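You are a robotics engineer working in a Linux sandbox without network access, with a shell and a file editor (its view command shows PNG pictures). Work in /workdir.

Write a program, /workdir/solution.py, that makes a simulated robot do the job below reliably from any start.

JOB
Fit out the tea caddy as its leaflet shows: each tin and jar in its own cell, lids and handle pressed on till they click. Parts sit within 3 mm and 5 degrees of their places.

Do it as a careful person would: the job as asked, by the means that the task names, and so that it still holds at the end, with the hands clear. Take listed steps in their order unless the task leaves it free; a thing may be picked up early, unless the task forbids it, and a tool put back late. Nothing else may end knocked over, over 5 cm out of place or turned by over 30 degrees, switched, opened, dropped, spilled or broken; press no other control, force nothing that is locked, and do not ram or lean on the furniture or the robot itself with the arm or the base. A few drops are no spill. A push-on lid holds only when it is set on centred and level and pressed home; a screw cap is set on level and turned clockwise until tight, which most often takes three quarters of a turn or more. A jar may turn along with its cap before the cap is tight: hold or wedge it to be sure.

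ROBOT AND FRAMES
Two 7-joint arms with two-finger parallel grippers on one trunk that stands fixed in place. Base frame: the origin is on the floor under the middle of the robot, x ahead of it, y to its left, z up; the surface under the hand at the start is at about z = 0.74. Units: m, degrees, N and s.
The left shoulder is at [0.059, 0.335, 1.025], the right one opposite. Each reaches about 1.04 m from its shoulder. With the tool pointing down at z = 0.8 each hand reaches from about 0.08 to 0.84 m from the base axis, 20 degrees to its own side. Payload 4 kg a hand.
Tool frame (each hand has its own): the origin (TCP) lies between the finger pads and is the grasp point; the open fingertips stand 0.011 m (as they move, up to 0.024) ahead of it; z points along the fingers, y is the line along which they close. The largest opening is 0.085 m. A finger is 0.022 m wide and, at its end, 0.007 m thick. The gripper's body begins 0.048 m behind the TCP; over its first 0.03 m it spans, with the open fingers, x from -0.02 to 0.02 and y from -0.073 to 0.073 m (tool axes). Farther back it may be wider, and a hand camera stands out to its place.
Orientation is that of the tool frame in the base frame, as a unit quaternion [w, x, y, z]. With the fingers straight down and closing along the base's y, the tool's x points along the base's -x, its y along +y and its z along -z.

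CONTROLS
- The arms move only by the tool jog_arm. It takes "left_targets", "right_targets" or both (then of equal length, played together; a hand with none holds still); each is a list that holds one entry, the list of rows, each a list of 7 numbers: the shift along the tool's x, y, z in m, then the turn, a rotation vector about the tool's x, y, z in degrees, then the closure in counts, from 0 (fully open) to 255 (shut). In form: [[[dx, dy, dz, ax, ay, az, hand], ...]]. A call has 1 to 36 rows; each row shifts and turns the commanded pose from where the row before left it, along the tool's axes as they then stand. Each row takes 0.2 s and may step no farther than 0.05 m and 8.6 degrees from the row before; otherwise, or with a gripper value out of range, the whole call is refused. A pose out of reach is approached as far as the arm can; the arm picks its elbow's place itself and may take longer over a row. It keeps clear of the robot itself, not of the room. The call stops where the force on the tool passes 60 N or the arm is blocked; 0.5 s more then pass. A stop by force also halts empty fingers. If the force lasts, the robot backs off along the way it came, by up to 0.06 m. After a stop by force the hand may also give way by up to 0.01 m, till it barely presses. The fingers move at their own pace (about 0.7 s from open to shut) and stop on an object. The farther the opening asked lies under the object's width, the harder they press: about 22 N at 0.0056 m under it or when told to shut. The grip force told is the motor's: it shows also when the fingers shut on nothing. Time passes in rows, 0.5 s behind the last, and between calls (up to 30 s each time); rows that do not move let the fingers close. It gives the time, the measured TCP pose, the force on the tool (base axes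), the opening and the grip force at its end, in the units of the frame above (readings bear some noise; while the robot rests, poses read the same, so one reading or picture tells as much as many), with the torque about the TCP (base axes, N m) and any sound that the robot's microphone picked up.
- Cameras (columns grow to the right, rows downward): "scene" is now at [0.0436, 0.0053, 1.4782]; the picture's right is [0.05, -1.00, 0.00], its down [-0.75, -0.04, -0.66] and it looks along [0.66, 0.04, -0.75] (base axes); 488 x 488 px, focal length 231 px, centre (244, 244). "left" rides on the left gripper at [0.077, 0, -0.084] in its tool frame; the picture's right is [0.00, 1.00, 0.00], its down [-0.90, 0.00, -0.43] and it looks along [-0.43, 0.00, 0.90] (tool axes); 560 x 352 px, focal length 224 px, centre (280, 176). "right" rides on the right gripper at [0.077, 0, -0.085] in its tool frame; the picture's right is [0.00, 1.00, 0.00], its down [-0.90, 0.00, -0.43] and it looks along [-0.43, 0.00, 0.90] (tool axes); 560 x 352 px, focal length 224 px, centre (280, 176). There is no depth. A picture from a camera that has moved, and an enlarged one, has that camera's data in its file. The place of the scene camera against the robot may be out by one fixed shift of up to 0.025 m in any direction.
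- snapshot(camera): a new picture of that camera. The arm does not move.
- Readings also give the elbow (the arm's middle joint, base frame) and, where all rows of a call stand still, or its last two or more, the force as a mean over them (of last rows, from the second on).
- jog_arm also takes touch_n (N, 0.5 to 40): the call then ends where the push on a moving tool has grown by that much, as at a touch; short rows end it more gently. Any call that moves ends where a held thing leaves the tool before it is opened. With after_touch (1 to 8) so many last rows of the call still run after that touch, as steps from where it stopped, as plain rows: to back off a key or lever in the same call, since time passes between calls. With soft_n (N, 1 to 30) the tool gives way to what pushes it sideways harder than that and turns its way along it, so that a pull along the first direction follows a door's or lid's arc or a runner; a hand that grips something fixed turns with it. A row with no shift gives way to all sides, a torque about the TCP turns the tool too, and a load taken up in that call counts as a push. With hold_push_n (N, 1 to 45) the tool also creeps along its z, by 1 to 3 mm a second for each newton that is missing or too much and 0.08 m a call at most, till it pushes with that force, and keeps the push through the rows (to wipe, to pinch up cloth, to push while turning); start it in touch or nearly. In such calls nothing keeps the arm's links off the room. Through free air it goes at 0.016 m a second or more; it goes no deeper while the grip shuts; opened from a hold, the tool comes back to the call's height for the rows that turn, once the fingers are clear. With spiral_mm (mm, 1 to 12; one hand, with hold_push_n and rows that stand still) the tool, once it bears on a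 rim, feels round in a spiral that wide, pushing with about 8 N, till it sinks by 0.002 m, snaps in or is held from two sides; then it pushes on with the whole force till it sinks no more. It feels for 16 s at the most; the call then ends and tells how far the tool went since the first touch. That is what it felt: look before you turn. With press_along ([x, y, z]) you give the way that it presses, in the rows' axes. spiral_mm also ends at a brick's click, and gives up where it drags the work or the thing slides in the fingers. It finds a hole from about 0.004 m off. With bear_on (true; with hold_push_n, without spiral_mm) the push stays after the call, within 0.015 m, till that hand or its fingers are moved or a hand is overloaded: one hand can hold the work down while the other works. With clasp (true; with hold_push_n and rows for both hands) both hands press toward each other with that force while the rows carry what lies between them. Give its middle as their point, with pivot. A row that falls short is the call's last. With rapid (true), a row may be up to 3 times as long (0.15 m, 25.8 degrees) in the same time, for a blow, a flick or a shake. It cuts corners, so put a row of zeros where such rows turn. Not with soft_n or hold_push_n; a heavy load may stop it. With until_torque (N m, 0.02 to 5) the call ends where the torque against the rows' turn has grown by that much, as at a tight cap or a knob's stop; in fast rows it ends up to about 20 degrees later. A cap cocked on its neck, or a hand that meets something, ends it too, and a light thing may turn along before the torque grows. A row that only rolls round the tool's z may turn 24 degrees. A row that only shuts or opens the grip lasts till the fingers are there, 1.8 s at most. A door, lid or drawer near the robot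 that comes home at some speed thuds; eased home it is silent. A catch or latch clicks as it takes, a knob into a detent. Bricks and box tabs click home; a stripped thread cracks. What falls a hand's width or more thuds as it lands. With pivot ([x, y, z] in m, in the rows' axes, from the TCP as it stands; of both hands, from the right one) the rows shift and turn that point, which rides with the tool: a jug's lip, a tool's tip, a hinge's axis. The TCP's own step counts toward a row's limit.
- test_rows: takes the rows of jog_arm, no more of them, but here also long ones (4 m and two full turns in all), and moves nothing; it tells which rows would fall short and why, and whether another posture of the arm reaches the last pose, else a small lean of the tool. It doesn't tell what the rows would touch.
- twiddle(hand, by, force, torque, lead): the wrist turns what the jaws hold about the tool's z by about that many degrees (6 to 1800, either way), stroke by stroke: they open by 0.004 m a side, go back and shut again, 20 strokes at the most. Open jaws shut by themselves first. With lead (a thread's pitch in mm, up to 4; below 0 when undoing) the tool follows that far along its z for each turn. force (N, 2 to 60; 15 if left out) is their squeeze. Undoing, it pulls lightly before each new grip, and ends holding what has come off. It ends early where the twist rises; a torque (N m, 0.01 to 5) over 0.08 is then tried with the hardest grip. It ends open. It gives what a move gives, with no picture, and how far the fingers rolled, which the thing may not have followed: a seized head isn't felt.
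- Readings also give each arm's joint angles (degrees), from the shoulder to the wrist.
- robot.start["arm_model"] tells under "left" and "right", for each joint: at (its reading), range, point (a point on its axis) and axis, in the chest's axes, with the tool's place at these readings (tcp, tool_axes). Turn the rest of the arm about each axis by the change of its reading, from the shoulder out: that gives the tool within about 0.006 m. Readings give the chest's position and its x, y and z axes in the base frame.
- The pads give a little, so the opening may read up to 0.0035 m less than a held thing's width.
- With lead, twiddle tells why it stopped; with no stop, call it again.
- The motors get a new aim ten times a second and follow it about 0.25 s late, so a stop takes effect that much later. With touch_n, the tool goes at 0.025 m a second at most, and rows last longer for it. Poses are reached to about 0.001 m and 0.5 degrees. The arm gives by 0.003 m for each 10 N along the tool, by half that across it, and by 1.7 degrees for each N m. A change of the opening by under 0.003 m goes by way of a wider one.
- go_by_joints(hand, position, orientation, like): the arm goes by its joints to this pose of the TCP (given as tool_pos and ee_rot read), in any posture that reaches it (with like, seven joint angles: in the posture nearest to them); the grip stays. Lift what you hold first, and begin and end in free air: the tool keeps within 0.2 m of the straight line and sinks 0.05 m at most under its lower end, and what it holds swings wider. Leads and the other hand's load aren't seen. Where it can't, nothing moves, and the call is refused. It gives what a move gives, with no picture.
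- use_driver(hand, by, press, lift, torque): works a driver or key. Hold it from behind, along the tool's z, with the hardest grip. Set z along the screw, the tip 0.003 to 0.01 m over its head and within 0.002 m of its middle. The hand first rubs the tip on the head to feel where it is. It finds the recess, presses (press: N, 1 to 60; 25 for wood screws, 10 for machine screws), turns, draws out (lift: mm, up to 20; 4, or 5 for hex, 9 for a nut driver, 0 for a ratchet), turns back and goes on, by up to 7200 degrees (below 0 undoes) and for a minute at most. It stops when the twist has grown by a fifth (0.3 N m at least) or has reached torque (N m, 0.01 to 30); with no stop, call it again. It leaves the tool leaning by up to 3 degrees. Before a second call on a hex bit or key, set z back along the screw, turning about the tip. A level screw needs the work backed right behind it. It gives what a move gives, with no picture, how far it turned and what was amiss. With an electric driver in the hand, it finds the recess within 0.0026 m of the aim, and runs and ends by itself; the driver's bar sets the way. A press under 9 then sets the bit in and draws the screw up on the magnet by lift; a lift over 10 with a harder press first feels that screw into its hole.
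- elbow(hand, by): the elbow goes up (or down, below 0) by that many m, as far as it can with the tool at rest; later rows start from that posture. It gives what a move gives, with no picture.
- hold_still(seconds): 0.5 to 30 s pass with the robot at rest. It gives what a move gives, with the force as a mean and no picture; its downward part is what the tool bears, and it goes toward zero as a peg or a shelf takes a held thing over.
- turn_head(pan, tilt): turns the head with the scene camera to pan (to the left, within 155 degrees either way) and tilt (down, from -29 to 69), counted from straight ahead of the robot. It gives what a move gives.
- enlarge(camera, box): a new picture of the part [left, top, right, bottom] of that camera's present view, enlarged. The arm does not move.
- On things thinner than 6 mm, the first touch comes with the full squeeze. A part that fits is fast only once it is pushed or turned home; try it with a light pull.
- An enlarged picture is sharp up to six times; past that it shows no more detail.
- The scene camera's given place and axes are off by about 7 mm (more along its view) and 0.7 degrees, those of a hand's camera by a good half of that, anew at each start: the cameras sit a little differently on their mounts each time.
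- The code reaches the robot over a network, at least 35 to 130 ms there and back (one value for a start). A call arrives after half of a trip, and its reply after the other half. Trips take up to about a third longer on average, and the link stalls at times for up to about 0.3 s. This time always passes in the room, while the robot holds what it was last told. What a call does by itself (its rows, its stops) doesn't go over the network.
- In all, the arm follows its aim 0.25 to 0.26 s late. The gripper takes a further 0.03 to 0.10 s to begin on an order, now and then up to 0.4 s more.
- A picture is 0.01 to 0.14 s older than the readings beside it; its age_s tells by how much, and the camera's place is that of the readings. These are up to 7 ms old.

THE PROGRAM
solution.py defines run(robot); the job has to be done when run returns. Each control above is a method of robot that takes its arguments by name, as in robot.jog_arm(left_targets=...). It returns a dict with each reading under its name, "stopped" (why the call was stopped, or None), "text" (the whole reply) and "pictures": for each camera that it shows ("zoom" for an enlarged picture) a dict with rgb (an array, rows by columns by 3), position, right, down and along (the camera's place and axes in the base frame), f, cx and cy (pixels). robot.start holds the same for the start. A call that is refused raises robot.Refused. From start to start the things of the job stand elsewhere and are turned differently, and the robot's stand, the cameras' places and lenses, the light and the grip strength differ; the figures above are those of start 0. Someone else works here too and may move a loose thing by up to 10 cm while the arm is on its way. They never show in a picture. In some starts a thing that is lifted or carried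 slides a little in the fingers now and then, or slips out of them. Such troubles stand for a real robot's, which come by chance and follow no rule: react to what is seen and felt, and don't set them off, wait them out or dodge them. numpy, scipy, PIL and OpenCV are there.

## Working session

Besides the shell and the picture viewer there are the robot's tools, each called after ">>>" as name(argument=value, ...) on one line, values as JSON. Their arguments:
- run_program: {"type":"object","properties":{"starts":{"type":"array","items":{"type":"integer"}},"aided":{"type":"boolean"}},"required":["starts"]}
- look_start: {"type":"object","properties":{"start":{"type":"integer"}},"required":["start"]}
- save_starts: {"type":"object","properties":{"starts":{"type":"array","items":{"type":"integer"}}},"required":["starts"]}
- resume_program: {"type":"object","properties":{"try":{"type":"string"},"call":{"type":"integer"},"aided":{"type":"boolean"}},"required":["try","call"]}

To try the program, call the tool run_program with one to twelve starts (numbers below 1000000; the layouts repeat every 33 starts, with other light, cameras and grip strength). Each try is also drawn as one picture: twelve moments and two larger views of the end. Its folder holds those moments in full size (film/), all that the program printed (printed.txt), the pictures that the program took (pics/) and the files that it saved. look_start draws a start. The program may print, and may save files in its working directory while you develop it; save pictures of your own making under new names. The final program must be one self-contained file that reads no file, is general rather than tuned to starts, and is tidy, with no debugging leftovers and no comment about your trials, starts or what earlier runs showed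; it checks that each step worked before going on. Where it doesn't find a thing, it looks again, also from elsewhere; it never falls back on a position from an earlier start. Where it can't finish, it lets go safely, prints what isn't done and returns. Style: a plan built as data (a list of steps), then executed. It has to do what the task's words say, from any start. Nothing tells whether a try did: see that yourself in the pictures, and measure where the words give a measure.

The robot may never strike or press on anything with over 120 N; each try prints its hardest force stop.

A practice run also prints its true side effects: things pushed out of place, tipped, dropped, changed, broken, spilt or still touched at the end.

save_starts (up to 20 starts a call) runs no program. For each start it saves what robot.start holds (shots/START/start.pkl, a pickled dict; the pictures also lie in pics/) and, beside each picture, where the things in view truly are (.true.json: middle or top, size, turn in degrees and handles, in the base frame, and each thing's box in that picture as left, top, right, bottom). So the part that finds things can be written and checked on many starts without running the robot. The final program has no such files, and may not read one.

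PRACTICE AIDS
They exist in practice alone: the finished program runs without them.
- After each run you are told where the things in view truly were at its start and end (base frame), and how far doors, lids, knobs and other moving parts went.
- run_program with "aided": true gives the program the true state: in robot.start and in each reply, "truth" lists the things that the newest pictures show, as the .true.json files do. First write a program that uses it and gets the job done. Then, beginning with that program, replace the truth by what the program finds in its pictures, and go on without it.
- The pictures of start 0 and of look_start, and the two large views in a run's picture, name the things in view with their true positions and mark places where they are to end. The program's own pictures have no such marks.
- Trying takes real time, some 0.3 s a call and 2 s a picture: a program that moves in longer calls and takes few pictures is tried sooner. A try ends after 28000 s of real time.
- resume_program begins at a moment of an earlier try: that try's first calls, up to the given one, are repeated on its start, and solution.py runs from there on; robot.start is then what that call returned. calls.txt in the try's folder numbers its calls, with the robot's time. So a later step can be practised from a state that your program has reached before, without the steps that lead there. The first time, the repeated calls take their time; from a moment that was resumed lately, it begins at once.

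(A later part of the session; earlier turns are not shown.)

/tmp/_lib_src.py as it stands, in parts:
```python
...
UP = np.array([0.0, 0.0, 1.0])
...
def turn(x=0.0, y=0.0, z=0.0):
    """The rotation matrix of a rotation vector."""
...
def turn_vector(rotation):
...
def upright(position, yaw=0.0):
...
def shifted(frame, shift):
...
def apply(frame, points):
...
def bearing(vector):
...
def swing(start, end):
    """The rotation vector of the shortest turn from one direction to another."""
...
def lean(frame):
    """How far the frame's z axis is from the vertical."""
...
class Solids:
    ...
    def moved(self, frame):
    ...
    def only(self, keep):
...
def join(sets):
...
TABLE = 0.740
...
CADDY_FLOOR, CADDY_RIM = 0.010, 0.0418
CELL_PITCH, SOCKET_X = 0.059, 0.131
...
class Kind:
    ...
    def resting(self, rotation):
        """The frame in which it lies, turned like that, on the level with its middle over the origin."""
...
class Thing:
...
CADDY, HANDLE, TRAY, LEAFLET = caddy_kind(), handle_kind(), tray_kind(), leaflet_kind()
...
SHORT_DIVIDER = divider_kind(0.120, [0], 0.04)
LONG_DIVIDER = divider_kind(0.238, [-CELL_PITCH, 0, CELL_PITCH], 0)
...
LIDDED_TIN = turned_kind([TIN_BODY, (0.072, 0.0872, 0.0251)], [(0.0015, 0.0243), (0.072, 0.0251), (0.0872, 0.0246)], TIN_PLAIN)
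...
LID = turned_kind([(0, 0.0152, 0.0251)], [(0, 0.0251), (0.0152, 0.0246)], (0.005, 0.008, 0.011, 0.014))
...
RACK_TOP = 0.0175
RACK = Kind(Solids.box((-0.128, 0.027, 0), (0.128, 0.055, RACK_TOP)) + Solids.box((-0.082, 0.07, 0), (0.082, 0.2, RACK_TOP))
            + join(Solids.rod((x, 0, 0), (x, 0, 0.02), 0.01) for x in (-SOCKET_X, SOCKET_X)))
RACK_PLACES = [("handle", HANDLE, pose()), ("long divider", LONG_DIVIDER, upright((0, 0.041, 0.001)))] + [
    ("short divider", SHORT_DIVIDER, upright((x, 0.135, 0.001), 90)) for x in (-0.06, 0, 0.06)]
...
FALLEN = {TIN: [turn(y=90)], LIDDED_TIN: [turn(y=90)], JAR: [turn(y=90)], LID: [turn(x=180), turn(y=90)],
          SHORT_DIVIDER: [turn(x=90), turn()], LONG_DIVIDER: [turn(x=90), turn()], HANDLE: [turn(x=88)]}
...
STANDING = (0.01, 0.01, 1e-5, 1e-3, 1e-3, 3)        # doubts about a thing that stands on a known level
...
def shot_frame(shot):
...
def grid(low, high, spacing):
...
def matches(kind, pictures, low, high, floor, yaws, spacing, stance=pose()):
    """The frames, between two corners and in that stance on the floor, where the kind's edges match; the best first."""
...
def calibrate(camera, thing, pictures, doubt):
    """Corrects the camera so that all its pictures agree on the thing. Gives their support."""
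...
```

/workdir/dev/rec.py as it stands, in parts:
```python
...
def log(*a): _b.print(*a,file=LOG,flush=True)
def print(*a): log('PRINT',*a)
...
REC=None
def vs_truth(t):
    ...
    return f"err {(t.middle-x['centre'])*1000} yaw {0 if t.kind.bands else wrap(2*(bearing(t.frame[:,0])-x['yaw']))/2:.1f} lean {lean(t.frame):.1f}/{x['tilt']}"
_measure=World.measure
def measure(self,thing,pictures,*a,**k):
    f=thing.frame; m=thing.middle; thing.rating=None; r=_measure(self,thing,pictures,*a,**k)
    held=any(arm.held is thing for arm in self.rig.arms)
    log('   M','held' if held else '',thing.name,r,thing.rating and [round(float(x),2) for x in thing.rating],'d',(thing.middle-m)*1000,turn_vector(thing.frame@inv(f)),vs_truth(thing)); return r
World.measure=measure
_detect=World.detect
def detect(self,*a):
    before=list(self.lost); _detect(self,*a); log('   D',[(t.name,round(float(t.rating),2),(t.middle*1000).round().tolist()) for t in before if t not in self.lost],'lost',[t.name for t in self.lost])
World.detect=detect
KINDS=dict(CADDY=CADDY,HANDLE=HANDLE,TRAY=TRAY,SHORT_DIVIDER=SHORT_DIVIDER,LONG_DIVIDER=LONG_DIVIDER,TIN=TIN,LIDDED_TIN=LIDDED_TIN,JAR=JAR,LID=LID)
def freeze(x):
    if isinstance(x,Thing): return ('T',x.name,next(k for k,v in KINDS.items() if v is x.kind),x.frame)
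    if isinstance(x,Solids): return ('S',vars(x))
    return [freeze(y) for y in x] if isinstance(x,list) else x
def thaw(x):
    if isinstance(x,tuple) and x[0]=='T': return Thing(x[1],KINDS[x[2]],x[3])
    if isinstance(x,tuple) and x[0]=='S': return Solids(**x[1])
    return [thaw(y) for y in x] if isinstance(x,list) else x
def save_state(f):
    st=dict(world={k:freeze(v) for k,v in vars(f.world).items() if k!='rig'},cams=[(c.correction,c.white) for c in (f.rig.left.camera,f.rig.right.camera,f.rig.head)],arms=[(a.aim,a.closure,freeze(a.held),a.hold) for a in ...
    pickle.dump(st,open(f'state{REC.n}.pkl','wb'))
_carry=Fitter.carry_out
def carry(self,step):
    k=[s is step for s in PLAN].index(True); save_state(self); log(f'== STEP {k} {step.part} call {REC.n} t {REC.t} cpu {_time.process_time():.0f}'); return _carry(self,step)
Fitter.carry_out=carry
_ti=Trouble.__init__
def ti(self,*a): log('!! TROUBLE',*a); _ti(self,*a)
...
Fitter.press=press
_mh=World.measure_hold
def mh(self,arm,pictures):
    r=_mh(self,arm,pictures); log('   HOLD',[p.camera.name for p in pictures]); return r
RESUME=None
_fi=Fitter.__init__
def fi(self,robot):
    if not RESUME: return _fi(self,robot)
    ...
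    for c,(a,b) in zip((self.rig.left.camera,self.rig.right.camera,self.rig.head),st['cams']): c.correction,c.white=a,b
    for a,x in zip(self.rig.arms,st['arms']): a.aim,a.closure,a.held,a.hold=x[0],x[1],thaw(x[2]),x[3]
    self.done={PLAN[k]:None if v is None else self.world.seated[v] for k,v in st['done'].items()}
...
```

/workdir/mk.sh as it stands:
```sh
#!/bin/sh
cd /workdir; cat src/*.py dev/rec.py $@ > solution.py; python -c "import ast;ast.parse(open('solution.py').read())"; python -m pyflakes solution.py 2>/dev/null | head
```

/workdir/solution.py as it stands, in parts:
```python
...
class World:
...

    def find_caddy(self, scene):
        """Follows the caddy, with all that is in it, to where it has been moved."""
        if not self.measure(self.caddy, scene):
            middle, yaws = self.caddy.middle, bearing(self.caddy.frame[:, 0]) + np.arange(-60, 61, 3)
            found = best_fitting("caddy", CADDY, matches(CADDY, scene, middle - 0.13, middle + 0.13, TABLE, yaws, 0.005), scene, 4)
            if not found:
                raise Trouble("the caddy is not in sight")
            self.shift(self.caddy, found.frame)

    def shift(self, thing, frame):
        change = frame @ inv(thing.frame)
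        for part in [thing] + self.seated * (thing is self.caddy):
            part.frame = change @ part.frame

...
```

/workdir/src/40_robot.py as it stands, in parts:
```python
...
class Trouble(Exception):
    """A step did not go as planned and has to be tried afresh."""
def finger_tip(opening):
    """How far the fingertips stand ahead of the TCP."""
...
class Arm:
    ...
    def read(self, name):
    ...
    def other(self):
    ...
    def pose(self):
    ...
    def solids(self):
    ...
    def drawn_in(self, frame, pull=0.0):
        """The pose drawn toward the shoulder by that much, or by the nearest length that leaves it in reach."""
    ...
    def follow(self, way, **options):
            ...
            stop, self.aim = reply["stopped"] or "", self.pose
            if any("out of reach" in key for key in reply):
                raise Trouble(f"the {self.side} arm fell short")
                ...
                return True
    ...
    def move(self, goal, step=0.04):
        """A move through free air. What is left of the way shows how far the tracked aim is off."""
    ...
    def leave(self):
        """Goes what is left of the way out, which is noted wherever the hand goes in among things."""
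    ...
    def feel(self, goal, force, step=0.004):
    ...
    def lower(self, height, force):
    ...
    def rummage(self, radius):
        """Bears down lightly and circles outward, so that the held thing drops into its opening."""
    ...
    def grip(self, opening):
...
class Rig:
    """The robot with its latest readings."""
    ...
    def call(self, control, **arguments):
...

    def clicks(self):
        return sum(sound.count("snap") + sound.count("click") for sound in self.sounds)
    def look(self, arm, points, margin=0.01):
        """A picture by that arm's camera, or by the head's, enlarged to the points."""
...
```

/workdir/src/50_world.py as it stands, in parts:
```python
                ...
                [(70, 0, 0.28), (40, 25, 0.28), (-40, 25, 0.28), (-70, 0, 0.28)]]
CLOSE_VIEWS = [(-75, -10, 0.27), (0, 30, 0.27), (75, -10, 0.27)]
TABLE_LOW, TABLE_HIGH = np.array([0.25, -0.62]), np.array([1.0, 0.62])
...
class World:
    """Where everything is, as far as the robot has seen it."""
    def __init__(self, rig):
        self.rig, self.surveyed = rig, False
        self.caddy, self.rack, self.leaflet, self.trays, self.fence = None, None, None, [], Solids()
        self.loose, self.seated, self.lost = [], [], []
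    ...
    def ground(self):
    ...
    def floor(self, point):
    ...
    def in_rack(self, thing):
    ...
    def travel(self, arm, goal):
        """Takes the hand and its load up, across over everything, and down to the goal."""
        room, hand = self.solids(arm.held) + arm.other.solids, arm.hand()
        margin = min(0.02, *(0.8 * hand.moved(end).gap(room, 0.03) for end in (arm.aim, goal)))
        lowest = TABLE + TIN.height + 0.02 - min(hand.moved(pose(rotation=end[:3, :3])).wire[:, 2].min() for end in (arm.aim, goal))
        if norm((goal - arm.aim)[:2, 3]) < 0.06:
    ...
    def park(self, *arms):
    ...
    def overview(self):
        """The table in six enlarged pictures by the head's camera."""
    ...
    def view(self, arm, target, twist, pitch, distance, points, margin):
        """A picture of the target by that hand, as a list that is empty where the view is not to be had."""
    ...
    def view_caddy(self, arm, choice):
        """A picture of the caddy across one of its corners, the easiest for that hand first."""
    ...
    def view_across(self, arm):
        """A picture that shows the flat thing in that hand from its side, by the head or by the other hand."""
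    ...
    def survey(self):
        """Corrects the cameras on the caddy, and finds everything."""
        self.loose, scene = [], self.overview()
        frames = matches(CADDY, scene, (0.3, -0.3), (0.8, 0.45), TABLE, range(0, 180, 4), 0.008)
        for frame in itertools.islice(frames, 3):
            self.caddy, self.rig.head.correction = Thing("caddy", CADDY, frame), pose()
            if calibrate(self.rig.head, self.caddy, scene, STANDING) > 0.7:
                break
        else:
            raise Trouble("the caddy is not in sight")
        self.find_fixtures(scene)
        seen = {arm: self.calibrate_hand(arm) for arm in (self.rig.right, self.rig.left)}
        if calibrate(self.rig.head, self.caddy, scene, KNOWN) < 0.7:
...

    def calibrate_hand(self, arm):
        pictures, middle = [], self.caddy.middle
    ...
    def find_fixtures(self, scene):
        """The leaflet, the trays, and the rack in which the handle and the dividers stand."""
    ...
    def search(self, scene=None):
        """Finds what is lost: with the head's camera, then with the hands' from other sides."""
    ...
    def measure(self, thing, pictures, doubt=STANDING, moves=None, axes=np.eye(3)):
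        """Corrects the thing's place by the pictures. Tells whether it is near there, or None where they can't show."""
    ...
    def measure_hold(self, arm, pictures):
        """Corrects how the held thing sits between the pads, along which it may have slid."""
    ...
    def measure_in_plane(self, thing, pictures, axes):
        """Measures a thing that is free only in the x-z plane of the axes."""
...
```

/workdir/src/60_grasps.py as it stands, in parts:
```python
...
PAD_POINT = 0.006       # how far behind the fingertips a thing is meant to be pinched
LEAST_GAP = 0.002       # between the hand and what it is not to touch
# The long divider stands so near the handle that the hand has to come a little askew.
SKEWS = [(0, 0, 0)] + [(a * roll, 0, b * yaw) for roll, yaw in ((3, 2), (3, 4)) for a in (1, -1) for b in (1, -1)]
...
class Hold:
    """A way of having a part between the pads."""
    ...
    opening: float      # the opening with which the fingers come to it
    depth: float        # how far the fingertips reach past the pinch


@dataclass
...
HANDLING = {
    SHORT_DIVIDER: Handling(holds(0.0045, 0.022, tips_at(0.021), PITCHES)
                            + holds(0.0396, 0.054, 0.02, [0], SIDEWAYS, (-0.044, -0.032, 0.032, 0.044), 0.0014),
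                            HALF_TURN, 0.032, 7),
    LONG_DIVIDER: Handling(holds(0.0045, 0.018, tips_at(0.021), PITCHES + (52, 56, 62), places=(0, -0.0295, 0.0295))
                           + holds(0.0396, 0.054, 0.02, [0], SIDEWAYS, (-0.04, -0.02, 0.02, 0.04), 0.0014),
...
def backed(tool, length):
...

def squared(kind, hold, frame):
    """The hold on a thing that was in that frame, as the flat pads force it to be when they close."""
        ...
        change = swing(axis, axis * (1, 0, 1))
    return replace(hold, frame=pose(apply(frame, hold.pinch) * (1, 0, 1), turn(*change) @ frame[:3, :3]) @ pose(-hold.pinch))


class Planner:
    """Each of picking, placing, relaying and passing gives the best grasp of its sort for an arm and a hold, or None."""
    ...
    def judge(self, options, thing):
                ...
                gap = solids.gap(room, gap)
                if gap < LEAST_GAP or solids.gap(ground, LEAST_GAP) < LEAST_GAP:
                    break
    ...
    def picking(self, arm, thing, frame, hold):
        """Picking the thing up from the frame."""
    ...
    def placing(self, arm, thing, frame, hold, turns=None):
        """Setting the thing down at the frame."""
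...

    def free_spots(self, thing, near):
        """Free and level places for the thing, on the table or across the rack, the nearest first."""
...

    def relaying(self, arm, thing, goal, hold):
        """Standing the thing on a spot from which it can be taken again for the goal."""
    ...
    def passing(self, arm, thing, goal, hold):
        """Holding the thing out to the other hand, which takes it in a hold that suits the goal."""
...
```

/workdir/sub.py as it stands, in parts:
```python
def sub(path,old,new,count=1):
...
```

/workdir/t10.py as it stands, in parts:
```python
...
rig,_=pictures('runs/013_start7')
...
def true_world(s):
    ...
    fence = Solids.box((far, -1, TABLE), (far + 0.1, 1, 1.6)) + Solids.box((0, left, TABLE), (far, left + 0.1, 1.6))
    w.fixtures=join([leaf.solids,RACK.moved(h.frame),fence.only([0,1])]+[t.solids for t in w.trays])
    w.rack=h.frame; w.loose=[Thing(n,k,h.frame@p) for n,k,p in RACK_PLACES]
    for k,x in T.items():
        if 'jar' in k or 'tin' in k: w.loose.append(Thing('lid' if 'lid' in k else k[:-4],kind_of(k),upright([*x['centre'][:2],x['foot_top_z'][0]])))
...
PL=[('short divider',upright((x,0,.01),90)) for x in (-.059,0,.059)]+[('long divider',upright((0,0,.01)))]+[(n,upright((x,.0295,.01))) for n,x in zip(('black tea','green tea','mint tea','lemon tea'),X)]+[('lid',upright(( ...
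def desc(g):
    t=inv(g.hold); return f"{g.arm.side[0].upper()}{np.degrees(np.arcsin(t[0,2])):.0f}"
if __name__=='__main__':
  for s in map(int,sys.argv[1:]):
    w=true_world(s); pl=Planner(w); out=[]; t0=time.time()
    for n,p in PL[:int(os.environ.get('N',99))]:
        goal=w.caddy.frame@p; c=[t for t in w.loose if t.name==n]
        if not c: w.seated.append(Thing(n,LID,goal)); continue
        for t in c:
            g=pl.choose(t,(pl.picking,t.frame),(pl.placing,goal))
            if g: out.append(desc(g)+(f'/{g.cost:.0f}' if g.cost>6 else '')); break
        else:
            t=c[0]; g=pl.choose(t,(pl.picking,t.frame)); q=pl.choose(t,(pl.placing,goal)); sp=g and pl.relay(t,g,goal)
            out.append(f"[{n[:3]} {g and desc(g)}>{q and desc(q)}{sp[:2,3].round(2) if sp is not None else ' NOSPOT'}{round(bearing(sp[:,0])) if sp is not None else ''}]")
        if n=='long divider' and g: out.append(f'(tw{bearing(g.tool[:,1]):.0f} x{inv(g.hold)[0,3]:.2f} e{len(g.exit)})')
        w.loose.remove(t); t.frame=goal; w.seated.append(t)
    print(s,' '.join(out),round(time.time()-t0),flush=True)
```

```bash
cd /workdir && for r in 016_start3 016_start0 016_start5; do echo "## $r"; grep -n -B5 -A5 -E "TROUBLE.*(slipped|left the tool)" runs/$r/log.txt | grep -v -E "enlarge|snapshot" | cut -c1-170; done; grep -l -E "slipped|left the tool" runs/*/log.txt
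```

```text
## 016_start3
781-608 759.8 jog r 1  [0.8812, -0.2788, 0.8223] F [-0.3, -0.5, 0.2] w 0.0418  
782-609 761.2 jog r 4  [0.8813, -0.279, 0.8527] F [-0.2, 0.2, -1.9] w 0.0418  
783-610 762.6 jog r 4  [0.8815, -0.2792, 0.8834] F [0.5, 0.2, -2.4] w 0.0418  
784-611 763.8 jog r 2  [0.8713, -0.2805, 0.9415] F [1.0, -0.5, -0.3] w 0.0244  {'heard': 'thud'}
785-613 764.7 jog r 14  [0.8712, -0.2784, 0.9408] F [0.2, 1.1, 0.0] w 0.0 ): the held thing left the tool; the comma 
786:!! TROUBLE the right arm was stopped: stopped in row 1 (right hand): the held thing left the tool; the commanded pose is now the measured one
787-PRINT cocoa: the right arm was stopped: stopped in row 1 (right hand): the held thing left the tool; the commanded pose is now the measured one
788-614 765.7 jog r 1  [0.8715, -0.2806, 0.9418] F [-0.3, -0.6, 0.3] w 0.0084  
789-616 769.2 jog r 13  [0.3582, -0.481, 1.0706] F [0.2, 0.7, 0.1] w 0.0084  
## 016_start0
188-153 215.4 jog l 1  [0.696, 0.3661, 0.8072] F [0.2, -0.1, -0.1] w 0.0183  
189-154 217.5 jog l 8 {'touch_n': 4} [0.6978, 0.3918, 0.7913] F [0.0, -0.1, 0.5] w 0.0183  
190-155 218.3 jog l 1  [0.6979, 0.3914, 0.7915] F [-0.4, 0.4, -0.2] w 0.0183  
191-156 219.3 jog l 1  [0.6969, 0.3915, 0.7915] F [-2.4, 0.1, 0.6] w 0.0049  
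192-157 220.5 jog l 3  [0.6981, 0.3911, 0.8137] F [0.0, 0.3, -0.4] w 0.0001  
193:!! TROUBLE the long divider slipped out of the hand
194-PRINT long divider: the long divider slipped out of the hand
195-158 221.5 jog l 1  [0.698, 0.3911, 0.8137] F [-0.6, -0.8, -0.2] w 0.0079  
196-159 223.2 jog l 6  [0.6977, 0.3914, 0.8732] F [0.8, 0.9, -3.8] w 0.0075  
197-!! TROUBLE no free way for the left hand
198-PRINT long divider: no free way for the left hand
## 016_start5
276-203 282.5 jog l 1  [0.6076, 0.4706, 0.8206] F [0.1, -0.8, -0.1] w 0.0221  
277-204 284.7 jog l 8 {'touch_n': 4} [0.6075, 0.4711, 0.7922] F [0.6, 0.1, -0.3] w 0.0221  
278-205 285.5 jog l 1  [0.6076, 0.4711, 0.7925] F [-0.3, 0.7, 0.3] w 0.0221  
279-206 286.5 jog l 1  [0.6076, 0.4715, 0.7925] F [0.3, 1.2, 0.0] w 0.0052  
280-207 287.9 jog l 4  [0.6063, 0.4712, 0.8217] F [0.0, 0.0, -0.7] w 0.0  
281:!! TROUBLE the short divider slipped out of the hand
282-PRINT short divider: the short divider slipped out of the hand
283-208 288.9 jog l 1  [0.6062, 0.4712, 0.8216] F [0.2, 0.2, 0.3] w 0.0079  
284-209 290.7 jog l 6  [0.6072, 0.4713, 0.8814] F [-0.8, -0.7, 0.5] w 0.0079  
285-210 291.5 jog l 1  [0.6072, 0.4709, 0.9218] F [-0.6, -0.2, -0.7] w 0.0079  
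286-212 293.8 jog l 8  [0.3615, 0.4823, 1.0698] F [0.4, -1.3, -0.1] w 0.0079  
runs/010_start0/log.txt
runs/014_start0/log.txt
runs/015_start3/log.txt
runs/016_start0/log.txt
runs/016_start3/log.txt
runs/016_start5/log.txt
```

```bash
cd /workdir && python --version && cat > src/65_hands.py <<'E'


# ---------------------------------------------------------------- handling

class Handler:
    """Picks things up, stands them down and passes them from hand to hand."""

    def __init__(self, world):
        self.world, self.rig, self.planner = world, world.rig, Planner(world)

    def fetch(self, part, goal):
        """Gets such a part into a hand, in a hold that suits the goal. Gives that arm."""
        planner = self.planner
        for _ in range(6):
            arm = next((arm for arm in self.rig.arms if arm.held), None)
            if not arm:
                self.pick(*self.choose(part, goal))
            elif arm.held.name != part:
                self.put_down(planner.clearing(arm))
            elif planner.placing(arm, arm.held, goal, arm.hold):
                return arm
            elif grasp := planner.relaying(arm, arm.held, goal, arm.hold):
                self.put_down(grasp)
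            elif grasp := planner.passing(arm, arm.held, goal, arm.hold):
                self.hand_over(grasp)
            else:
                self.put_down(planner.clearing(arm))
        raise Trouble(f"no hold on the {part} was reached that suits its place")

    def choose(self, part, goal):
        """Which of the parts of that name to pick up, and how."""
        planner = self.planner
        things = sorted((thing for thing in self.world.loose if thing.name == part), key=lambda thing: norm(thing.middle - goal[:3, 3]))
        for use, thing in itertools.product((planner.placing, planner.relaying, planner.passing), things):
            if grasp := planner.choose(thing, (planner.picking, thing.frame), (use, goal)):
                return thing, grasp
        raise Trouble(f"no grip on the {part} is free" if things else f"no {part} is in sight")

    def pick(self, thing, grasp):
        """Grips the thing, after two looks on the way. It is drawn out with the hand's next travel."""
        world, arm, hold = self.world, grasp.arm, grasp.hold
        world.park(arm.other)
        arm.grip(hold.opening)
        world.travel(arm, arm.drawn_in(backed(grasp.tool, 0.11)))
        near = [other for other in world.loose if norm(other.middle - thing.middle) < 0.17 and (other is thing or not world.in_rack(other))]
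        self.check(near, self.rig.look(arm, [thing.middle], 0.2))
        grasp = self.planner.picking(arm, thing, thing.frame, hold)
        if not grasp:
            raise Trouble(f"the grip on the {thing.name} is not free")
        relative = inv(thing.frame) @ grasp.tool
        world.travel(arm, backed(grasp.tool, 0.04))
        self.check([thing], self.rig.look(arm, thing.solids.wire))
        self.close_on(arm, thing, hold, thing.frame @ relative)
        world.loose.remove(thing)
        arm.way_out = [shifted(arm.aim, shift) for shift in grasp.exit]

    def check(self, things, picture):
        if not self.world.check(things, [picture]):
            raise Trouble(f"the {self.world.lost[-1].name} is not where it was")

    def close_on(self, arm, thing, hold, tool):
        """Feels its way in to the thing and grips it. Beside a thin one, the fingertips first touch the ground."""
        arm.way_out = [backed(tool, 0.04)]
        arm.move(backed(tool, 0.03))
        if hold.depth < 0.003:
            arm.feel(backed(tool, -0.007), 3, 0.003)
            tool = backed(arm.aim, finger_tip(hold.width) - finger_tip(hold.opening))
        elif arm.feel(tool, 4):
            raise Trouble(f"the fingers met something on their way to the {thing.name}")
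        arm.move(tool)
        arm.grip(0)
        if abs(arm.read("grip_width") - hold.width) > 0.003:
            arm.grip(hold.opening)
            raise Trouble(f"the fingers did not close on the {thing.name}")
        arm.held, arm.hold = thing, squared(thing.kind, hold, inv(arm.pose) @ thing.frame)

    def hand_over(self, grasp):
        world, thing, giver, taker, hold = self.world, grasp.arm.held, grasp.arm, grasp.taker.arm, grasp.taker.hold
        relative = inv(grasp.tool @ giver.hold.frame) @ grasp.taker.tool
        world.park(taker)
        world.travel(giver, grasp.tool)
        taker.grip(hold.opening)
        for length, lookers in ((0.1, (giver, taker)), (0.04, (taker,))):
            world.travel(taker, backed(thing.frame @ relative, length))
            if world.measure_hold(giver, [self.rig.look(arm, thing.solids.wire) for arm in lookers]) is False:
                raise Trouble(f"the {thing.name} is not seen in the hand")
        self.close_on(taker, thing, hold, thing.frame @ relative)
        giver.held, giver.way_out, taker.way_out = None, [backed(giver.aim, 0.1)], []
        giver.grip(giver.hold.opening)
        world.park(giver)

    def check_hold(self, arm):
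        pictures = [self.rig.look(arm, arm.held.solids.wire)] + (self.world.view_across(arm) if arm.held.flat else [])
        if self.world.measure_hold(arm, pictures) is False:
            raise Trouble(f"the {arm.held.name} is not seen in the hand")

    def tool_for(self, arm, goal, like=None):
        """The tool's pose for setting the held thing down at the goal; turned as in `like`, if that is given."""
        turns = None if like is None else [bearing((inv(goal) @ like @ arm.hold.frame)[:, 0])]
        if turns and arm.held.flat:
            turns = [180 * round(turns[0] / 180)]
        grasp = self.planner.placing(arm, arm.held, goal, arm.hold, turns)
        if not grasp:
            raise Trouble(f"the {arm.held.name} can't be set down in this hold")
        return grasp.tool

    def put_down(self, grasp):
        arm, spot = grasp.arm, grasp.tool @ grasp.hold.frame
        self.world.travel(arm, shifted(grasp.tool, UP * 0.025))
        self.check_hold(arm)
        tool = self.tool_for(arm, spot, grasp.tool)
        self.world.travel(arm, shifted(tool, UP * 0.008))
        arm.way_out = [shifted(tool, UP * 0.025)]
        if not arm.lower(tool[2, 3] - 0.012, 2):
            raise Trouble(f"the {arm.held.name} found no footing")
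        self.world.loose.append(arm.held)
        arm.held.frame = spot + pose((arm.held.frame - spot)[:3, 3] * (1, 1, 0)) - pose()
        self.release(arm)

    @staticmethod
    def release(arm):
        arm.held, arm.way_out = None, [shifted(arm.aim, UP * 0.04)]
        arm.grip(arm.hold.width + 0.007)
        arm.leave()
E
cat > src/70_steps.py <<'E'


# ---------------------------------------------------------------- the job

@dataclass(eq=False)
class Step:
    part: str
    place: np.ndarray   # the part's frame in the caddy's
    onto: str = ""      # the tin that a lid goes on

    def __str__(self):
        return f"{self.part} on the {self.onto}" if self.onto else self.part


TEAS, PANTRY = ("black tea", "green tea", "mint tea", "lemon tea"), ("coffee", "cocoa", "sugar", "honey")
COLUMNS, BACK_ROW, FRONT_ROW = (np.arange(4) - 1.5) * CELL_PITCH, CELL_PITCH / 2, -CELL_PITCH / 2
LID_SEAT, HANDLE_SEAT = 0.082, 0.023

PLAN = [
    *(Step("short divider", upright((x, 0, CADDY_FLOOR), 90)) for x in (-CELL_PITCH, 0, CELL_PITCH)),
    Step("long divider", upright((0, 0, CADDY_FLOOR))),
    *(Step(tea, upright((x, BACK_ROW, CADDY_FLOOR))) for tea, x in zip(TEAS, COLUMNS)),
    *(Step("lid", upright((x, BACK_ROW, LID_SEAT)), tea) for tea, x in zip(TEAS, COLUMNS)),
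    *(Step(jar, upright((x, FRONT_ROW, CADDY_FLOOR))) for jar, x in zip(PANTRY, COLUMNS)),
    Step("handle", upright((0, 0, HANDLE_SEAT))),
]
ATTEMPTS = 8            # at any one step
CENTRED = 0.0008        # a round part is let go of this near to its cell's middle
OFF_CENTRE = 0.002      # and is centred again where it is seen farther off than this
OFF_PLACE = 0.003       # the same, once the handle is in the way
RISEN = 0.005           # a flat part that is seen this far over its seat is set in again


class Fitter:
    """Carries out the steps."""

    def __init__(self, robot):
        self.rig = Rig(robot)
        self.world = World(self.rig)
        self.handler = Handler(self.world)
        self.done = {}      # the steps that are done, with the part that each has left in the caddy

    def pending(self):
        return [step for step in PLAN if step not in self.done]

    def base(self, step):
        """The thing that the step's part goes into or onto."""
        return next((thing for thing in self.world.seated if thing.name == step.onto), self.world.caddy)

    def goal(self, step):
        goal = self.world.caddy.frame @ step.place
        return shifted(goal, (self.base(step).middle - goal[:3, 3]) * (1, 1, 0)) if step.onto else goal

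    def carry_out(self, step):
        arm = self.handler.fetch(step.part, self.goal(step))
        self.insert(arm, step)
        self.inspect(arm)

    def recover(self):
        """Takes the hands out of the way, and sees where everything is now."""
        for arm in self.rig.arms:
            arm.aim = arm.pose
            if arm.held and arm.empty:
                self.world.lost.append(arm.held)
                arm.held = None
                arm.grip(arm.read("grip_width") + 0.007)
        self.world.search()

    def withdraw(self):
        """Sets down what is still held and takes the hands clear."""
        for arm in self.rig.arms:
            try:
                arm.aim = arm.pose
                if arm.held and arm.empty:
                    arm.held = None
                if arm.held:
                    self.handler.put_down(self.handler.planner.clearing(arm))
                self.world.park(arm)
            except Trouble as trouble:
                print(trouble)

    # ---- setting in

    def insert(self, arm, step):
        thing, goal = arm.held, self.goal(step)
        self.rig.sounds.clear()
        if not thing.flat and not step.onto and norm((thing.frame - goal)[:3, 3]) < 0.008:
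            self.line_up(arm, step, arm.aim)
        elif not self.bring_home(arm, step):
            raise Trouble(f"the {thing.name} does not go home")
        if not thing.flat:
            self.centre(arm, self.world.caddy.frame @ step.place)
        if step.onto:
            self.base(step).kind, self.done[step] = LIDDED_TIN, None
        else:
            thing.frame, self.done[step] = self.goal(step), thing
            self.world.seated.append(thing)
        self.handler.release(arm)

    def bring_home(self, arm, step):
        """Carries the held part over its place, lines it up and pushes it in. Tells whether it is home."""
        entry = HANDLING[arm.held.kind].entry
        tool = self.handler.tool_for(arm, self.goal(step))
        self.world.travel(arm, shifted(tool, UP * (entry + 0.07)))
        tool = self.line_up(arm, step, tool, check_base=bool(step.onto))
        for _ in range(4):
            self.world.travel(arm, shifted(tool, UP * (entry + 0.012)))
            tool = self.line_up(arm, step, tool)
            arm.way_out = [shifted(tool, UP * (entry + 0.012))]
            if self.enter(arm, tool) and self.press(arm, tool):
                return True
        return False

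    def line_up(self, arm, step, tool, check_base=False):
        """Looks at the place and at the held part. Gives the tool's pose at which the part is home."""
        world = self.world
        pictures = [self.rig.look(arm, world.caddy.solids.wire)]
        if not world.measure(world.caddy, pictures):
            raise Trouble("the caddy is not where it was")
        if check_base and world.measure(self.base(step), pictures) is False:
            raise Trouble(f"the {step.onto} is not in its cell")
        self.handler.check_hold(arm)
        return self.handler.tool_for(arm, self.goal(step), tool)

    @staticmethod
    def enter(arm, tool):
        """Feels the held part into its opening. Tells whether it is in."""
        entry = HANDLING[arm.held.kind].entry
        guided = tool[2, 3] + min(entry, CADDY_RIM - CADDY_FLOOR) - 0.005
        for _ in range(2):
            arm.move(shifted(tool, UP * (entry + 0.004)), 0.01)
        while arm.pose[2, 3] > guided and arm.lower(guided - 0.002, 2):
            stuck = arm.pose[2, 3]
            if stuck > guided:
                arm.rummage(0.002)
            if arm.pose[2, 3] > max(guided, stuck - 0.002):
                return False
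        return True

    def press(self, arm, tool):
        """Pushes the held part to the end of its way. Tells whether it is home."""
        handling, seat = HANDLING[arm.held.kind], tool[2, 3]
        for force in (handling.force, 1.5 * handling.force):
            arm.lower(seat - 0.015, force)
            if self.rig.clicks() if handling.clicks else abs(arm.pose[2, 3] - seat) < 0.003:
                return True
        return False

    @staticmethod
    def centre(arm, place):
        """Shifts a round part, just off the floor, to the middle of its cell."""
        tool = shifted(arm.pose, (place - arm.held.frame)[:3, 3] * (1, 1, 0) + UP * 0.0007)
        for _ in range(5):
            if norm((place - arm.held.frame)[:2, 3]) > CENTRED:
                arm.move(tool)

    # ---- checking

    def inspect(self, arm):
        """Measures the parts in the caddy. The steps of those that sit badly in two views are to be done again."""
        world, steps = self.world, [step for step in PLAN if self.done.get(step)]
        hidden = [step for step in steps[:-1] if self.done[step].flat and any(not thing.flat for thing in world.seated)]
        misses = {step: [] for step in reversed(steps) if step not in hidden}
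        for choice in range(2):
            pictures = world.view_caddy(arm, choice) if misses else []
            if pictures and not world.measure(world.caddy, pictures):
                raise Trouble("the caddy is not where it was")
            for step in list(misses) if pictures else ():
                misses[step] += self.miss(step, pictures)
                if misses[step] and norm(np.mean(misses[step], 0)) < 1:
                    del misses[step]
        for step, seen in misses.items():
            print(f"the {step} does not sit well and is set in again")
            world.seated.remove(self.done[step])
            (world.loose if seen else world.lost).append(self.done.pop(step))

    def miss(self, step, pictures):
        """How far the step's part is seen off its place, in shares of what is allowed; as a list, empty where it is gone."""
        thing, goal = self.done[step], self.goal(step)
        if thing.flat:
            found = self.world.measure_in_plane(thing, pictures, goal[:3, :3])
            miss = UP * max(0, (thing.solids.wire - apply(goal, thing.kind.solids.wire))[:, 2].max()) / RISEN
            thing.frame = goal if miss[2] < 1 else thing.frame
        else:
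            found = self.world.measure(thing, pictures)
            miss = (thing.frame - goal)[:3, 3] / (OFF_CENTRE if self.pending() else OFF_PLACE)
        return [] if found is False else [miss]


def run(robot):
    fitter, attempts, troubled = Fitter(robot), Counter(), False
    while fitter.pending() and attempts[fitter.pending()[0]] < ATTEMPTS:
        step = fitter.pending()[0]
        attempts[step] += 1
        try:
            if not fitter.world.surveyed:
                fitter.world.survey()
            elif troubled:
                fitter.recover()
            troubled = False
            fitter.carry_out(step)
        except Trouble as trouble:
            print(f"{step}: {trouble}")
            troubled = True
    fitter.withdraw()
    print("Not done: " + ", ".join(map(str, fitter.pending())) if fitter.pending() else "The caddy is fitted out.")
E
python - <<'E'
from sub import sub
sub('src/65_hands.py','''        arm.held.frame = spot + pose((arm.held.frame - spot)[:3, 3] * (1, 1, 0)) - pose()
''','''        arm.held.frame = shifted(spot, (arm.held.frame - spot)[:3, 3] * (1, 1, 0))
''')
sub('src/40_robot.py','''            if any("out of reach" in key for key in reply):''','''            if self.held and self.empty:
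                raise Trouble(f"the {self.held.name} slipped out of the hand")
            if any("out of reach" in key for key in reply):''')
sub('src/50_world.py','''        room, hand = self.solids(arm.held) + arm.other.solids, arm.hand()
        margin = min(0.02, *(0.8 * hand.moved(end).gap(room, 0.03) for end in (arm.aim, goal)))
''','''        arm.leave()
        room, hand = self.solids(arm.held) + arm.other.solids, arm.hand()
        gap = min(hand.moved(end).gap(room, 0.025) for end in (arm.aim, goal))
        margin = gap - 0.2 * abs(gap) - 0.0003
''')
sub('src/60_grasps.py','''LEAST_GAP = 0.002       # between the hand and what it is not to touch
''','')
sub('src/60_grasps.py','''    depth: float        # how far the fingertips reach past the pinch
''','''    depth: float        # how far the fingertips reach past the pinch
    room: float = 0.002     # the least gap between the hand and what it is not to touch
''')
sub('src/60_grasps.py','''if gap < LEAST_GAP or solids.gap(ground, LEAST_GAP) < LEAST_GAP:''','''if min(gap, solids.gap(ground, 0.003)) < grasp.hold.room:''')
sub('src/60_grasps.py','''    return replace(hold, frame=pose(apply(frame, hold.pinch) * (1, 0, 1), turn(*change) @ frame[:3, :3]) @ pose(-hold.pinch))
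''','''    pinch = apply(inv(frame), apply(hold.frame, hold.pinch))
    pinch = np.where(across, hold.pinch, pinch)
    frame = pose(apply(frame, pinch) * (1, 0, 1), turn(*change) @ frame[:3, :3]) @ pose(-pinch)
    return replace(hold, frame=frame, room=0.0005)
''')
E
```

```text
Python 3.13.15
```

```bash
cd /workdir && python - <<'E'
from sub import sub
import re
s=open('src/60_grasps.py').read()
a=s.index('def squared('); b=s.index('class Planner:')
s=s[:a]+'''def nearest_turn(thing, frame, like):
    """The turn about its axis that leaves the thing the same and brings the frame nearest to `like`."""
    yaw = bearing((inv(frame) @ like)[:, 0])
    return 180 * round(yaw / 180) if thing.flat else yaw


def squared(thing, hold, frame):
    """The hold on a thing that was in that frame, as the flat pads force it to be when they close."""
    frame = frame @ upright((0, 0, 0), nearest_turn(thing, frame, hold.frame))
    if thing.kind in (SHORT_DIVIDER, LONG_DIVIDER):
        axis = frame[:3, np.abs(frame[1, :3]).argmax()]
        change = swing(axis, axis * (0, 1, 0))
    else:
        axis = frame[:3, 0 if thing.kind is HANDLE else 2]
        change = swing(axis, axis * (1, 0, 1))
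    frame = pose(apply(frame, hold.pinch) * (1, 0, 1), turn(*change) @ frame[:3, :3]) @ pose(-hold.pinch)
    return replace(hold, frame=frame, room=0.0005)


'''+s[b:]
a=s.index('    def free_spots('); b=s.index('    def relaying(')
s=s[:a]+'''    def free_spots(self, thing, near, stance=pose()):
        """Free and level places for the thing in that stance, on the table or on the rack, the nearest first."""
        world, standing = self.world, stance[2, 2] > 0.9
        room, yaws = world.solids(thing), [0] if standing and not thing.flat else range(0, 180, 30)
        frames = [upright(point + UP * world.floor(point), yaw) @ stance
                  for point in grid((0.33, -0.42, 0), (0.74, 0.56, 0), 0.04) for yaw in yaws]
        if standing and thing.kind is HANDLE:
            frames = [world.rack.frame]
        if standing and thing.kind is LONG_DIVIDER:
            frames += [world.rack.frame @ upright((0, y, RACK_TOP), yaw) for y in (0.115, 0.135) for yaw in (0, -9, 9)]
        for frame in sorted(frames, key=lambda frame: norm((frame[:3, 3] - near)[:2])):
            on_rack = standing and (thing.kind is HANDLE or frame[2, 3] > TABLE + RACK_TOP)
            if thing.kind.solids.moved(shifted(frame, UP * 0.042 * on_rack)).gap(room, 0.02) >= 0.02:
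                yield frame

    def clearing(self, arm):
        """Setting the held thing down anywhere, upright or else as it may lie."""
        thing = arm.held
        for rotation in [turn()] + FALLEN[thing.kind]:
            for spot in itertools.islice(self.free_spots(thing, thing.middle, thing.kind.resting(rotation)), 60):
                if grasp := self.placing(arm, thing, spot, arm.hold):
                    return grasp
        raise Trouble(f"there is no spot for the {thing.name}")

'''+s[b:]
open('src/60_grasps.py','w').write(s)
sub('src/65_hands.py','squared(thing.kind, hold,','squared(thing, hold,')
sub('src/65_hands.py','''        turns = None if like is None else [bearing((inv(goal) @ like @ arm.hold.frame)[:, 0])]
        if turns and arm.held.flat:
            turns = [180 * round(turns[0] / 180)]
''','''        turns = None if like is None else [nearest_turn(arm.held, goal, like @ arm.hold.frame)]
''')
sub('src/70_steps.py','(1, 1, 0) + UP * 0.0007)','(1, 1, 0) + UP * 0.001)')
# survey from elsewhere
sub('src/50_world.py','''        self.loose, scene = [], self.overview()
        frames = matches(CADDY, scene, (0.3, -0.3), (0.8, 0.45), TABLE, range(0, 180, 4), 0.008)
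        for frame in itertools.islice(frames, 3):
            self.caddy, self.rig.head.correction = Thing("caddy", CADDY, frame), pose()
            if calibrate(self.rig.head, self.caddy, scene, STANDING) > 0.7:
                break
        else:
            raise Trouble("the caddy is not in sight")
        self.find_fixtures(scene)
''','''        if self.caddy:
            self.rig.turn_head(*next(self.head_turns))
        self.loose, scene = [], self.overview()
        self.find_caddy(scene)
        self.find_fixtures(scene)
''')
sub('src/50_world.py','''    def calibrate_hand(self, arm):''','''    def find_caddy(self, scene):
        """Looks for the caddy with the head's camera, then with each hand's, and corrects the head's camera on it."""
        middle = np.array([0.52, 0.07, TABLE])
        for arm in (None, *self.rig.arms):
            pictures = self.view(arm, middle, 0, 10, 0.42, [middle], 1) if arm else scene
            self.park()
            for frame in itertools.islice(matches(CADDY, pictures, (0.3, -0.3), (0.8, 0.45), TABLE, range(0, 180, 4), 0.008), 3):
                self.caddy, self.rig.head.correction = Thing("caddy", CADDY, frame), pose()
                if calibrate(self.rig.head, self.caddy, scene, STANDING) > 0.7:
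                    return
        raise Trouble("the caddy is not in sight")

    def calibrate_hand(self, arm):''')
sub('src/50_world.py','''        self.rig, self.surveyed = rig, False
''','''        self.rig, self.surveyed, self.head_turns = rig, False, itertools.cycle(HEAD_TURNS)
''')
sub('src/50_world.py','''CLOSE_VIEWS =''','''HEAD_TURNS = [(10, 44), (-4, 54), (3, 49)]
CLOSE_VIEWS =''')
sub('src/40_robot.py','''    def clicks(self):''','''    def turn_head(self, pan, tilt):
        self.call("turn_head", pan=pan, tilt=tilt)
        self.head.mount = shot_frame(self.call("snapshot", camera="scene")["pictures"]["scene"])

    def clicks(self):''')

# dev wrapper
s=open('dev/rec.py').read()
a=s.index('_measure=World.measure'); b=s.index('KINDS=')
s=s[:a]+'''_measure=World.measure
_support=support; SUP=[]
def support(*a,**k):
    r=_support(*a,**k); SUP.append(round(float(r),2)); return r
def measure(self,thing,pictures,*a,**k):
    f=thing.frame; m=thing.middle; SUP.clear(); r=_measure(self,thing,pictures,*a,**k)
    held=any(arm.held is thing for arm in self.rig.arms)
    log('   M','held' if held else '',thing.name,r,SUP,'d',(thing.middle-m)*1000,turn_vector(thing.frame@inv(f)),vs_truth(thing)); return r
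World.measure=measure
def logged(name):
    old=getattr(World,name)
    def f(self,*a):
        before=list(self.lost); t0=_time.process_time(); old(self,*a)
        if before: log('   D',name,[(t.name,(t.middle*1000).round().tolist(),round(lean(t.frame)),vs_truth(t)) for t in before if t not in self.lost],'lost',[t.name for t in self.lost],'cpu',round(_time.process_time()-t0))
    setattr(World,name,f)
logged('detect'); logged('detect_fallen')
_ex=World.examine
def examine(self,guess):
    log('   EXAMINE',guess.name,guess.middle*1000,round(lean(guess.frame)),vs_truth(guess)); SUP.clear(); r=_ex(self,guess); log('   EXAMINED',r,SUP,guess.middle*1000,round(lean(guess.frame)),vs_truth(guess)); return r
World.examine=examine
def hlog(name):
    old=getattr(Handler,name)
    def f(self,*a):
        g=a[-1]; t=inv(g.hold.frame); log('   >>',name,g.arm.side,'cost',round(g.cost,1),'pinch',g.hold.pinch*1000,'tool z in part',t[:3,2].round(2).tolist(),'at',g.tool[:3,3]*1000,'cpu',round(_time.process_time())); return old(self,*a)
    setattr(Handler,name,f)
for _n in ('pick','put_down','hand_over'): hlog(_n)
'''+s[b:]
s=s.replace("KINDS=dict(","KINDS=dict(RACK=RACK,LEAFLET=LEAFLET,")
s=s.replace("if k!='rig'}","if k not in('rig','head_turns')}").replace("freeze(a.held),a.hold)","freeze(a.held),a.hold and vars(a.hold),a.way_out)")
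s=s.replace("a.aim,a.closure,a.held,a.hold=x[0],x[1],thaw(x[2]),x[3]","a.aim,a.closure,a.held,a.hold,a.way_out=x[0],x[1],thaw(x[2]),x[3] and Hold(**x[3]),x[4]")
s=s.replace("_ti=Trouble.__init__","""_rec=Fitter.recover
def recover(self):
    save_state(self); log(f'== RECOVER call {REC.n}'); return _rec(self)
Fitter.recover=recover
_ti=Trouble.__init__""")
s=s.replace("""_mh=World.measure_hold
def mh(self,arm,pictures):
    r=_mh(self,arm,pictures); log('   HOLD',[p.camera.name for p in pictures]); return r
""","")
open('dev/rec.py','w').write(s)

s=open('t10.py').read()
a=s.index("    w.fixtures=join"); b=s.index("    for k,x in T.items():")
s=s[:a]+"    w.leaflet=leaf; w.fence=fence.only([0,1]); w.rack=Thing('rack',RACK,h.frame); w.loose=[Thing(n,k,h.frame@p) for n,k,p in RACK_PLACES]\n"+s[b:]
a=s.index("def desc(g):")
s=s[:a]+'''def desc(g):
    t=inv(g.hold.frame); return f"{g.arm.side[0].upper()}{np.degrees(np.arctan2(t[0,2],-t[2,2])):.0f}"+(f"r{np.degrees(np.arcsin(t[1,2])):.0f}" if abs(t[1,2])>.05 else '')+(f"x{g.hold.pinch[0]*1000:.0f}" if g.hold.pinch[0] else '')+(f'/{g.cost:.0f}' if g.cost>6 else '')
def plan(w,n,goal):
    h=Handler(w); pl=h.planner
    try: t,g=h.choose(n,goal)
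    except Trouble as e: return None,f'[{n} FAIL]'
    out=desc(g)
    if not pl.placing(g.arm,t,goal,g.hold):
        r=pl.relaying(g.arm,t,goal,g.hold)
        if r: out=f"[{n[:3]} {out} relay {(r.tool@r.hold.frame)[:2,3].round(2)}]"
        else: r=pl.passing(g.arm,t,goal,g.hold); out=f"[{n[:3]} {out} pass {desc(r.taker)}]"
    return t,out
if __name__=='__main__':
  for s in map(int,sys.argv[1:]):
    w=true_world(s); out=[]; t0=time.time()
    for n,p in PL[:int(os.environ.get('N',99))]:
        goal=w.caddy.frame@p; c=[t for t in w.loose if t.name==n]
        if not c: w.seated.append(Thing(n,LID,goal)); continue
        t,o=plan(w,n,goal); out.append(o); t=t or c[0]
        w.loose.remove(t); t.frame=goal; w.seated.append(t)
    print(s,' '.join(out),round(time.time()-t0),flush=True)
'''
open('t10.py','w').write(s)
E
./mk.sh; (python t10.py 0 1 2 3 4 5 6 7 8 9 10 11 12 13 14 15 16 > /tmp/a.txt 2>&1 &  python t10.py $(seq 17 32) > /tmp/b.txt 2>&1; wait); cat /tmp/a.txt /tmp/b.txt
```

```text
0 L0 L0 L0 [lon L56/16 relay [0.62 0.41]] R0 L0 R0 R36 R12 L0 R0 L0 R12 R0 R24 L0r-10 12
1 L0 L0 L0 [lon L56/16 relay [0.62 0.36]] R0 R24 R12 R0 L12 L0 R0 R24 L12 L0 R0 L0 13
2 L0 L0 L0 [lon L56/17 relay [0.62 0.41]] R0 R36 L0 L0 L0 L0 R12 R0 R0 R0 R24 L0r-10 10
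3 L0 L0 L0 [lon L56/16 relay [0.62 0.41]] R24 L0 R0 R0 L0 L0 R0 R12 R24 L0 R12 L0r-10 9
4 L0 L0 L0 [lon L56/16 relay [0.62 0.41]] L0 R12 R24 R12 L0 L12 L12 R24 R0 R0 R12 L0r-10 13
5 L0 L0 L0 [lon L56/17 relay [0.62 0.41]] R12 L0 R0 R24 L0 L0 R0 R12 L0 R0 L12 L0r-10 12
6 L0 L0 L0 [lon L56/17 relay [0.62 0.41]] R12 R12 L0 R0 R24 L12 R0 R12 R0 R12 L0 L0r-10 12
7 L0 L0 L0 [lon L56/17 relay [0.62 0.41]] R24 R12 L0 R24 L12 R12 R0 R12 R0 R0 L0 L0r-10 12
8 L0 L0 L0 [lon L56/17 relay [0.63 0.46]] R24 L0 R12 R0 L0 L12 R12 R12 R12 L0 L12 L0r-10 12
9 L0 L0 L0 [lon L56/16 relay [0.68 0.41]] R12 R24 R0 L12 L0 R12 R24 R0 L12 R0 R12 L0r-10 8
10 L0 L0 L0 [lon L56/17 relay [0.62 0.41]] R12 L0 R0 R12 L0 R24 R0 L0 L0 L12 R0 L0r-10 12
11 L0 L0 L0 [lon L56/16 relay [0.62 0.36]] R0 L0 L0 R12 L0 L12 R24 R36 R0 R0 R0 L0 11
12 L0 L0 L0 [lon L56/17 relay [0.62 0.41]] R24 R12 R0 R0 R0 L0 R24 L0 L0 L0 R0 L0r-10 12
13 L0 L0 L0 [lon L56/17 relay [0.62 0.41]] R12 R12 R0 R12 L0 R-24 R0 R12 R24 R0 R24 L0r-10 12
14 L0 L0 L0 [lon L56/17 relay [0.62 0.41]] R0 R0 R12 R24 R-24 R0 L12 L0 L0 L0 R0 L0r-10 12
15 L0 L0 L0 [lon L56/17 relay [0.62 0.41]] R24 L0 R12 R12 L0 R24 R12 L0 R12 L0 R0 L12 12
16 L0 L0 L0 [lon L56/16 relay [0.62 0.41]] L0 R12 L12 R24 L0 R24 R0 L24 L12 R0 R0 L0r-10 12
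17 L0 L0 L0 [lon L56/17 relay [0.62 0.41]] R12 R12 R24 L0 L12 R12 R0 R12 R0 R0 L0 L0r-10 12
18 L0 L0 L0 [lon L56/16 relay [0.62 0.36]] R24 R12 R0 R24 R-24 L0 R0 R0 R36 R-12 R0 L0 13
19 L0 L0 L0 [lon L56/16 relay [0.62 0.36]] L0 R0 R12 R36 L12 R-12 R12 R12 R0 R0 R12 L0 10
20 L0 L0 L0 [lon L56/17 relay [0.62 0.41]] R12 L0 R12 R0 L12 R0 R-12 L36 L12 R0 R0 L0r-10 10
21 L0 L0 L0 [lon L56/16 relay [0.62 0.41]] R0 R0 R24 L0 L0 R0 R0 R0 L12 R12 R24 L0r-10 12
22 L0 L0 L0 [lon L56/17 relay [0.62 0.36]] R24 R12 R12 R24 L0 R24/6 L12 R12 L0 R0 R12 L0 13
23 L0 L0 L0 [lon L56/17 relay [0.62 0.41]] R24 L0 R12 R24 L0 R12 R0 R12 R12 L0 L0 L0r-10 13
24 L0 L0 L0 [lon L56/17 relay [0.62 0.41]] R12 R12 L0 L0 L0 L0 R0 R12 R0 R12 R0 L0r-10 13
25 L0 L0 L0 [lon L56/16 relay [0.62 0.41]] L0 R0 L0 L0 R0 R0 R0 R24 R0 L0 R0 L0r-10 12
26 L0 L0 L0 [lon L56/17 relay [0.62 0.51]] R12 L0 R24 L0 R12 L0 R12 R36 R24 L0 L0 L0r-10 10
27 L0 L0 L0 [lon L56/16 relay [0.62 0.46]] R24 R12 R0 R0 L0 R12 R0 L0 R12 R12 R0 L0r-10 11
28 L0 L0 L0 [lon L56/17 relay [0.62 0.41]] R36 R24 R0 R12 R-24 L0 R0 R12 R0 L0 R0 L0r-10 12
29 L0 L0 L0 [lon L56/17 relay [0.62 0.41]] R12 R12 R0 R0 L0 R12 R-24/8 R12 R0 R24 R0 L0r-10 12
30 L0 L0 L0 [lon L56/16 relay [0.62 0.46]] L12 L0 R12 R12 L0 L0 R12 L36 L36 L12 R12 L0r-10 11
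31 L0 L0 L0 [lon L56/16 relay [0.62 0.41]] L12 R0 R0 R0 L0 R0 R24 L0 [coc R24 relay [0.69 0.06]] [sug R36/7 relay [ 0.61 -0.02]] R12 L0r-10 14
32 L0 L0 L0 [lon L56/17 relay [0.62 0.46]] L0 L0 R12 R0 L0 R24 R0 L36 L0 R12 R0 L0r-10 11
```

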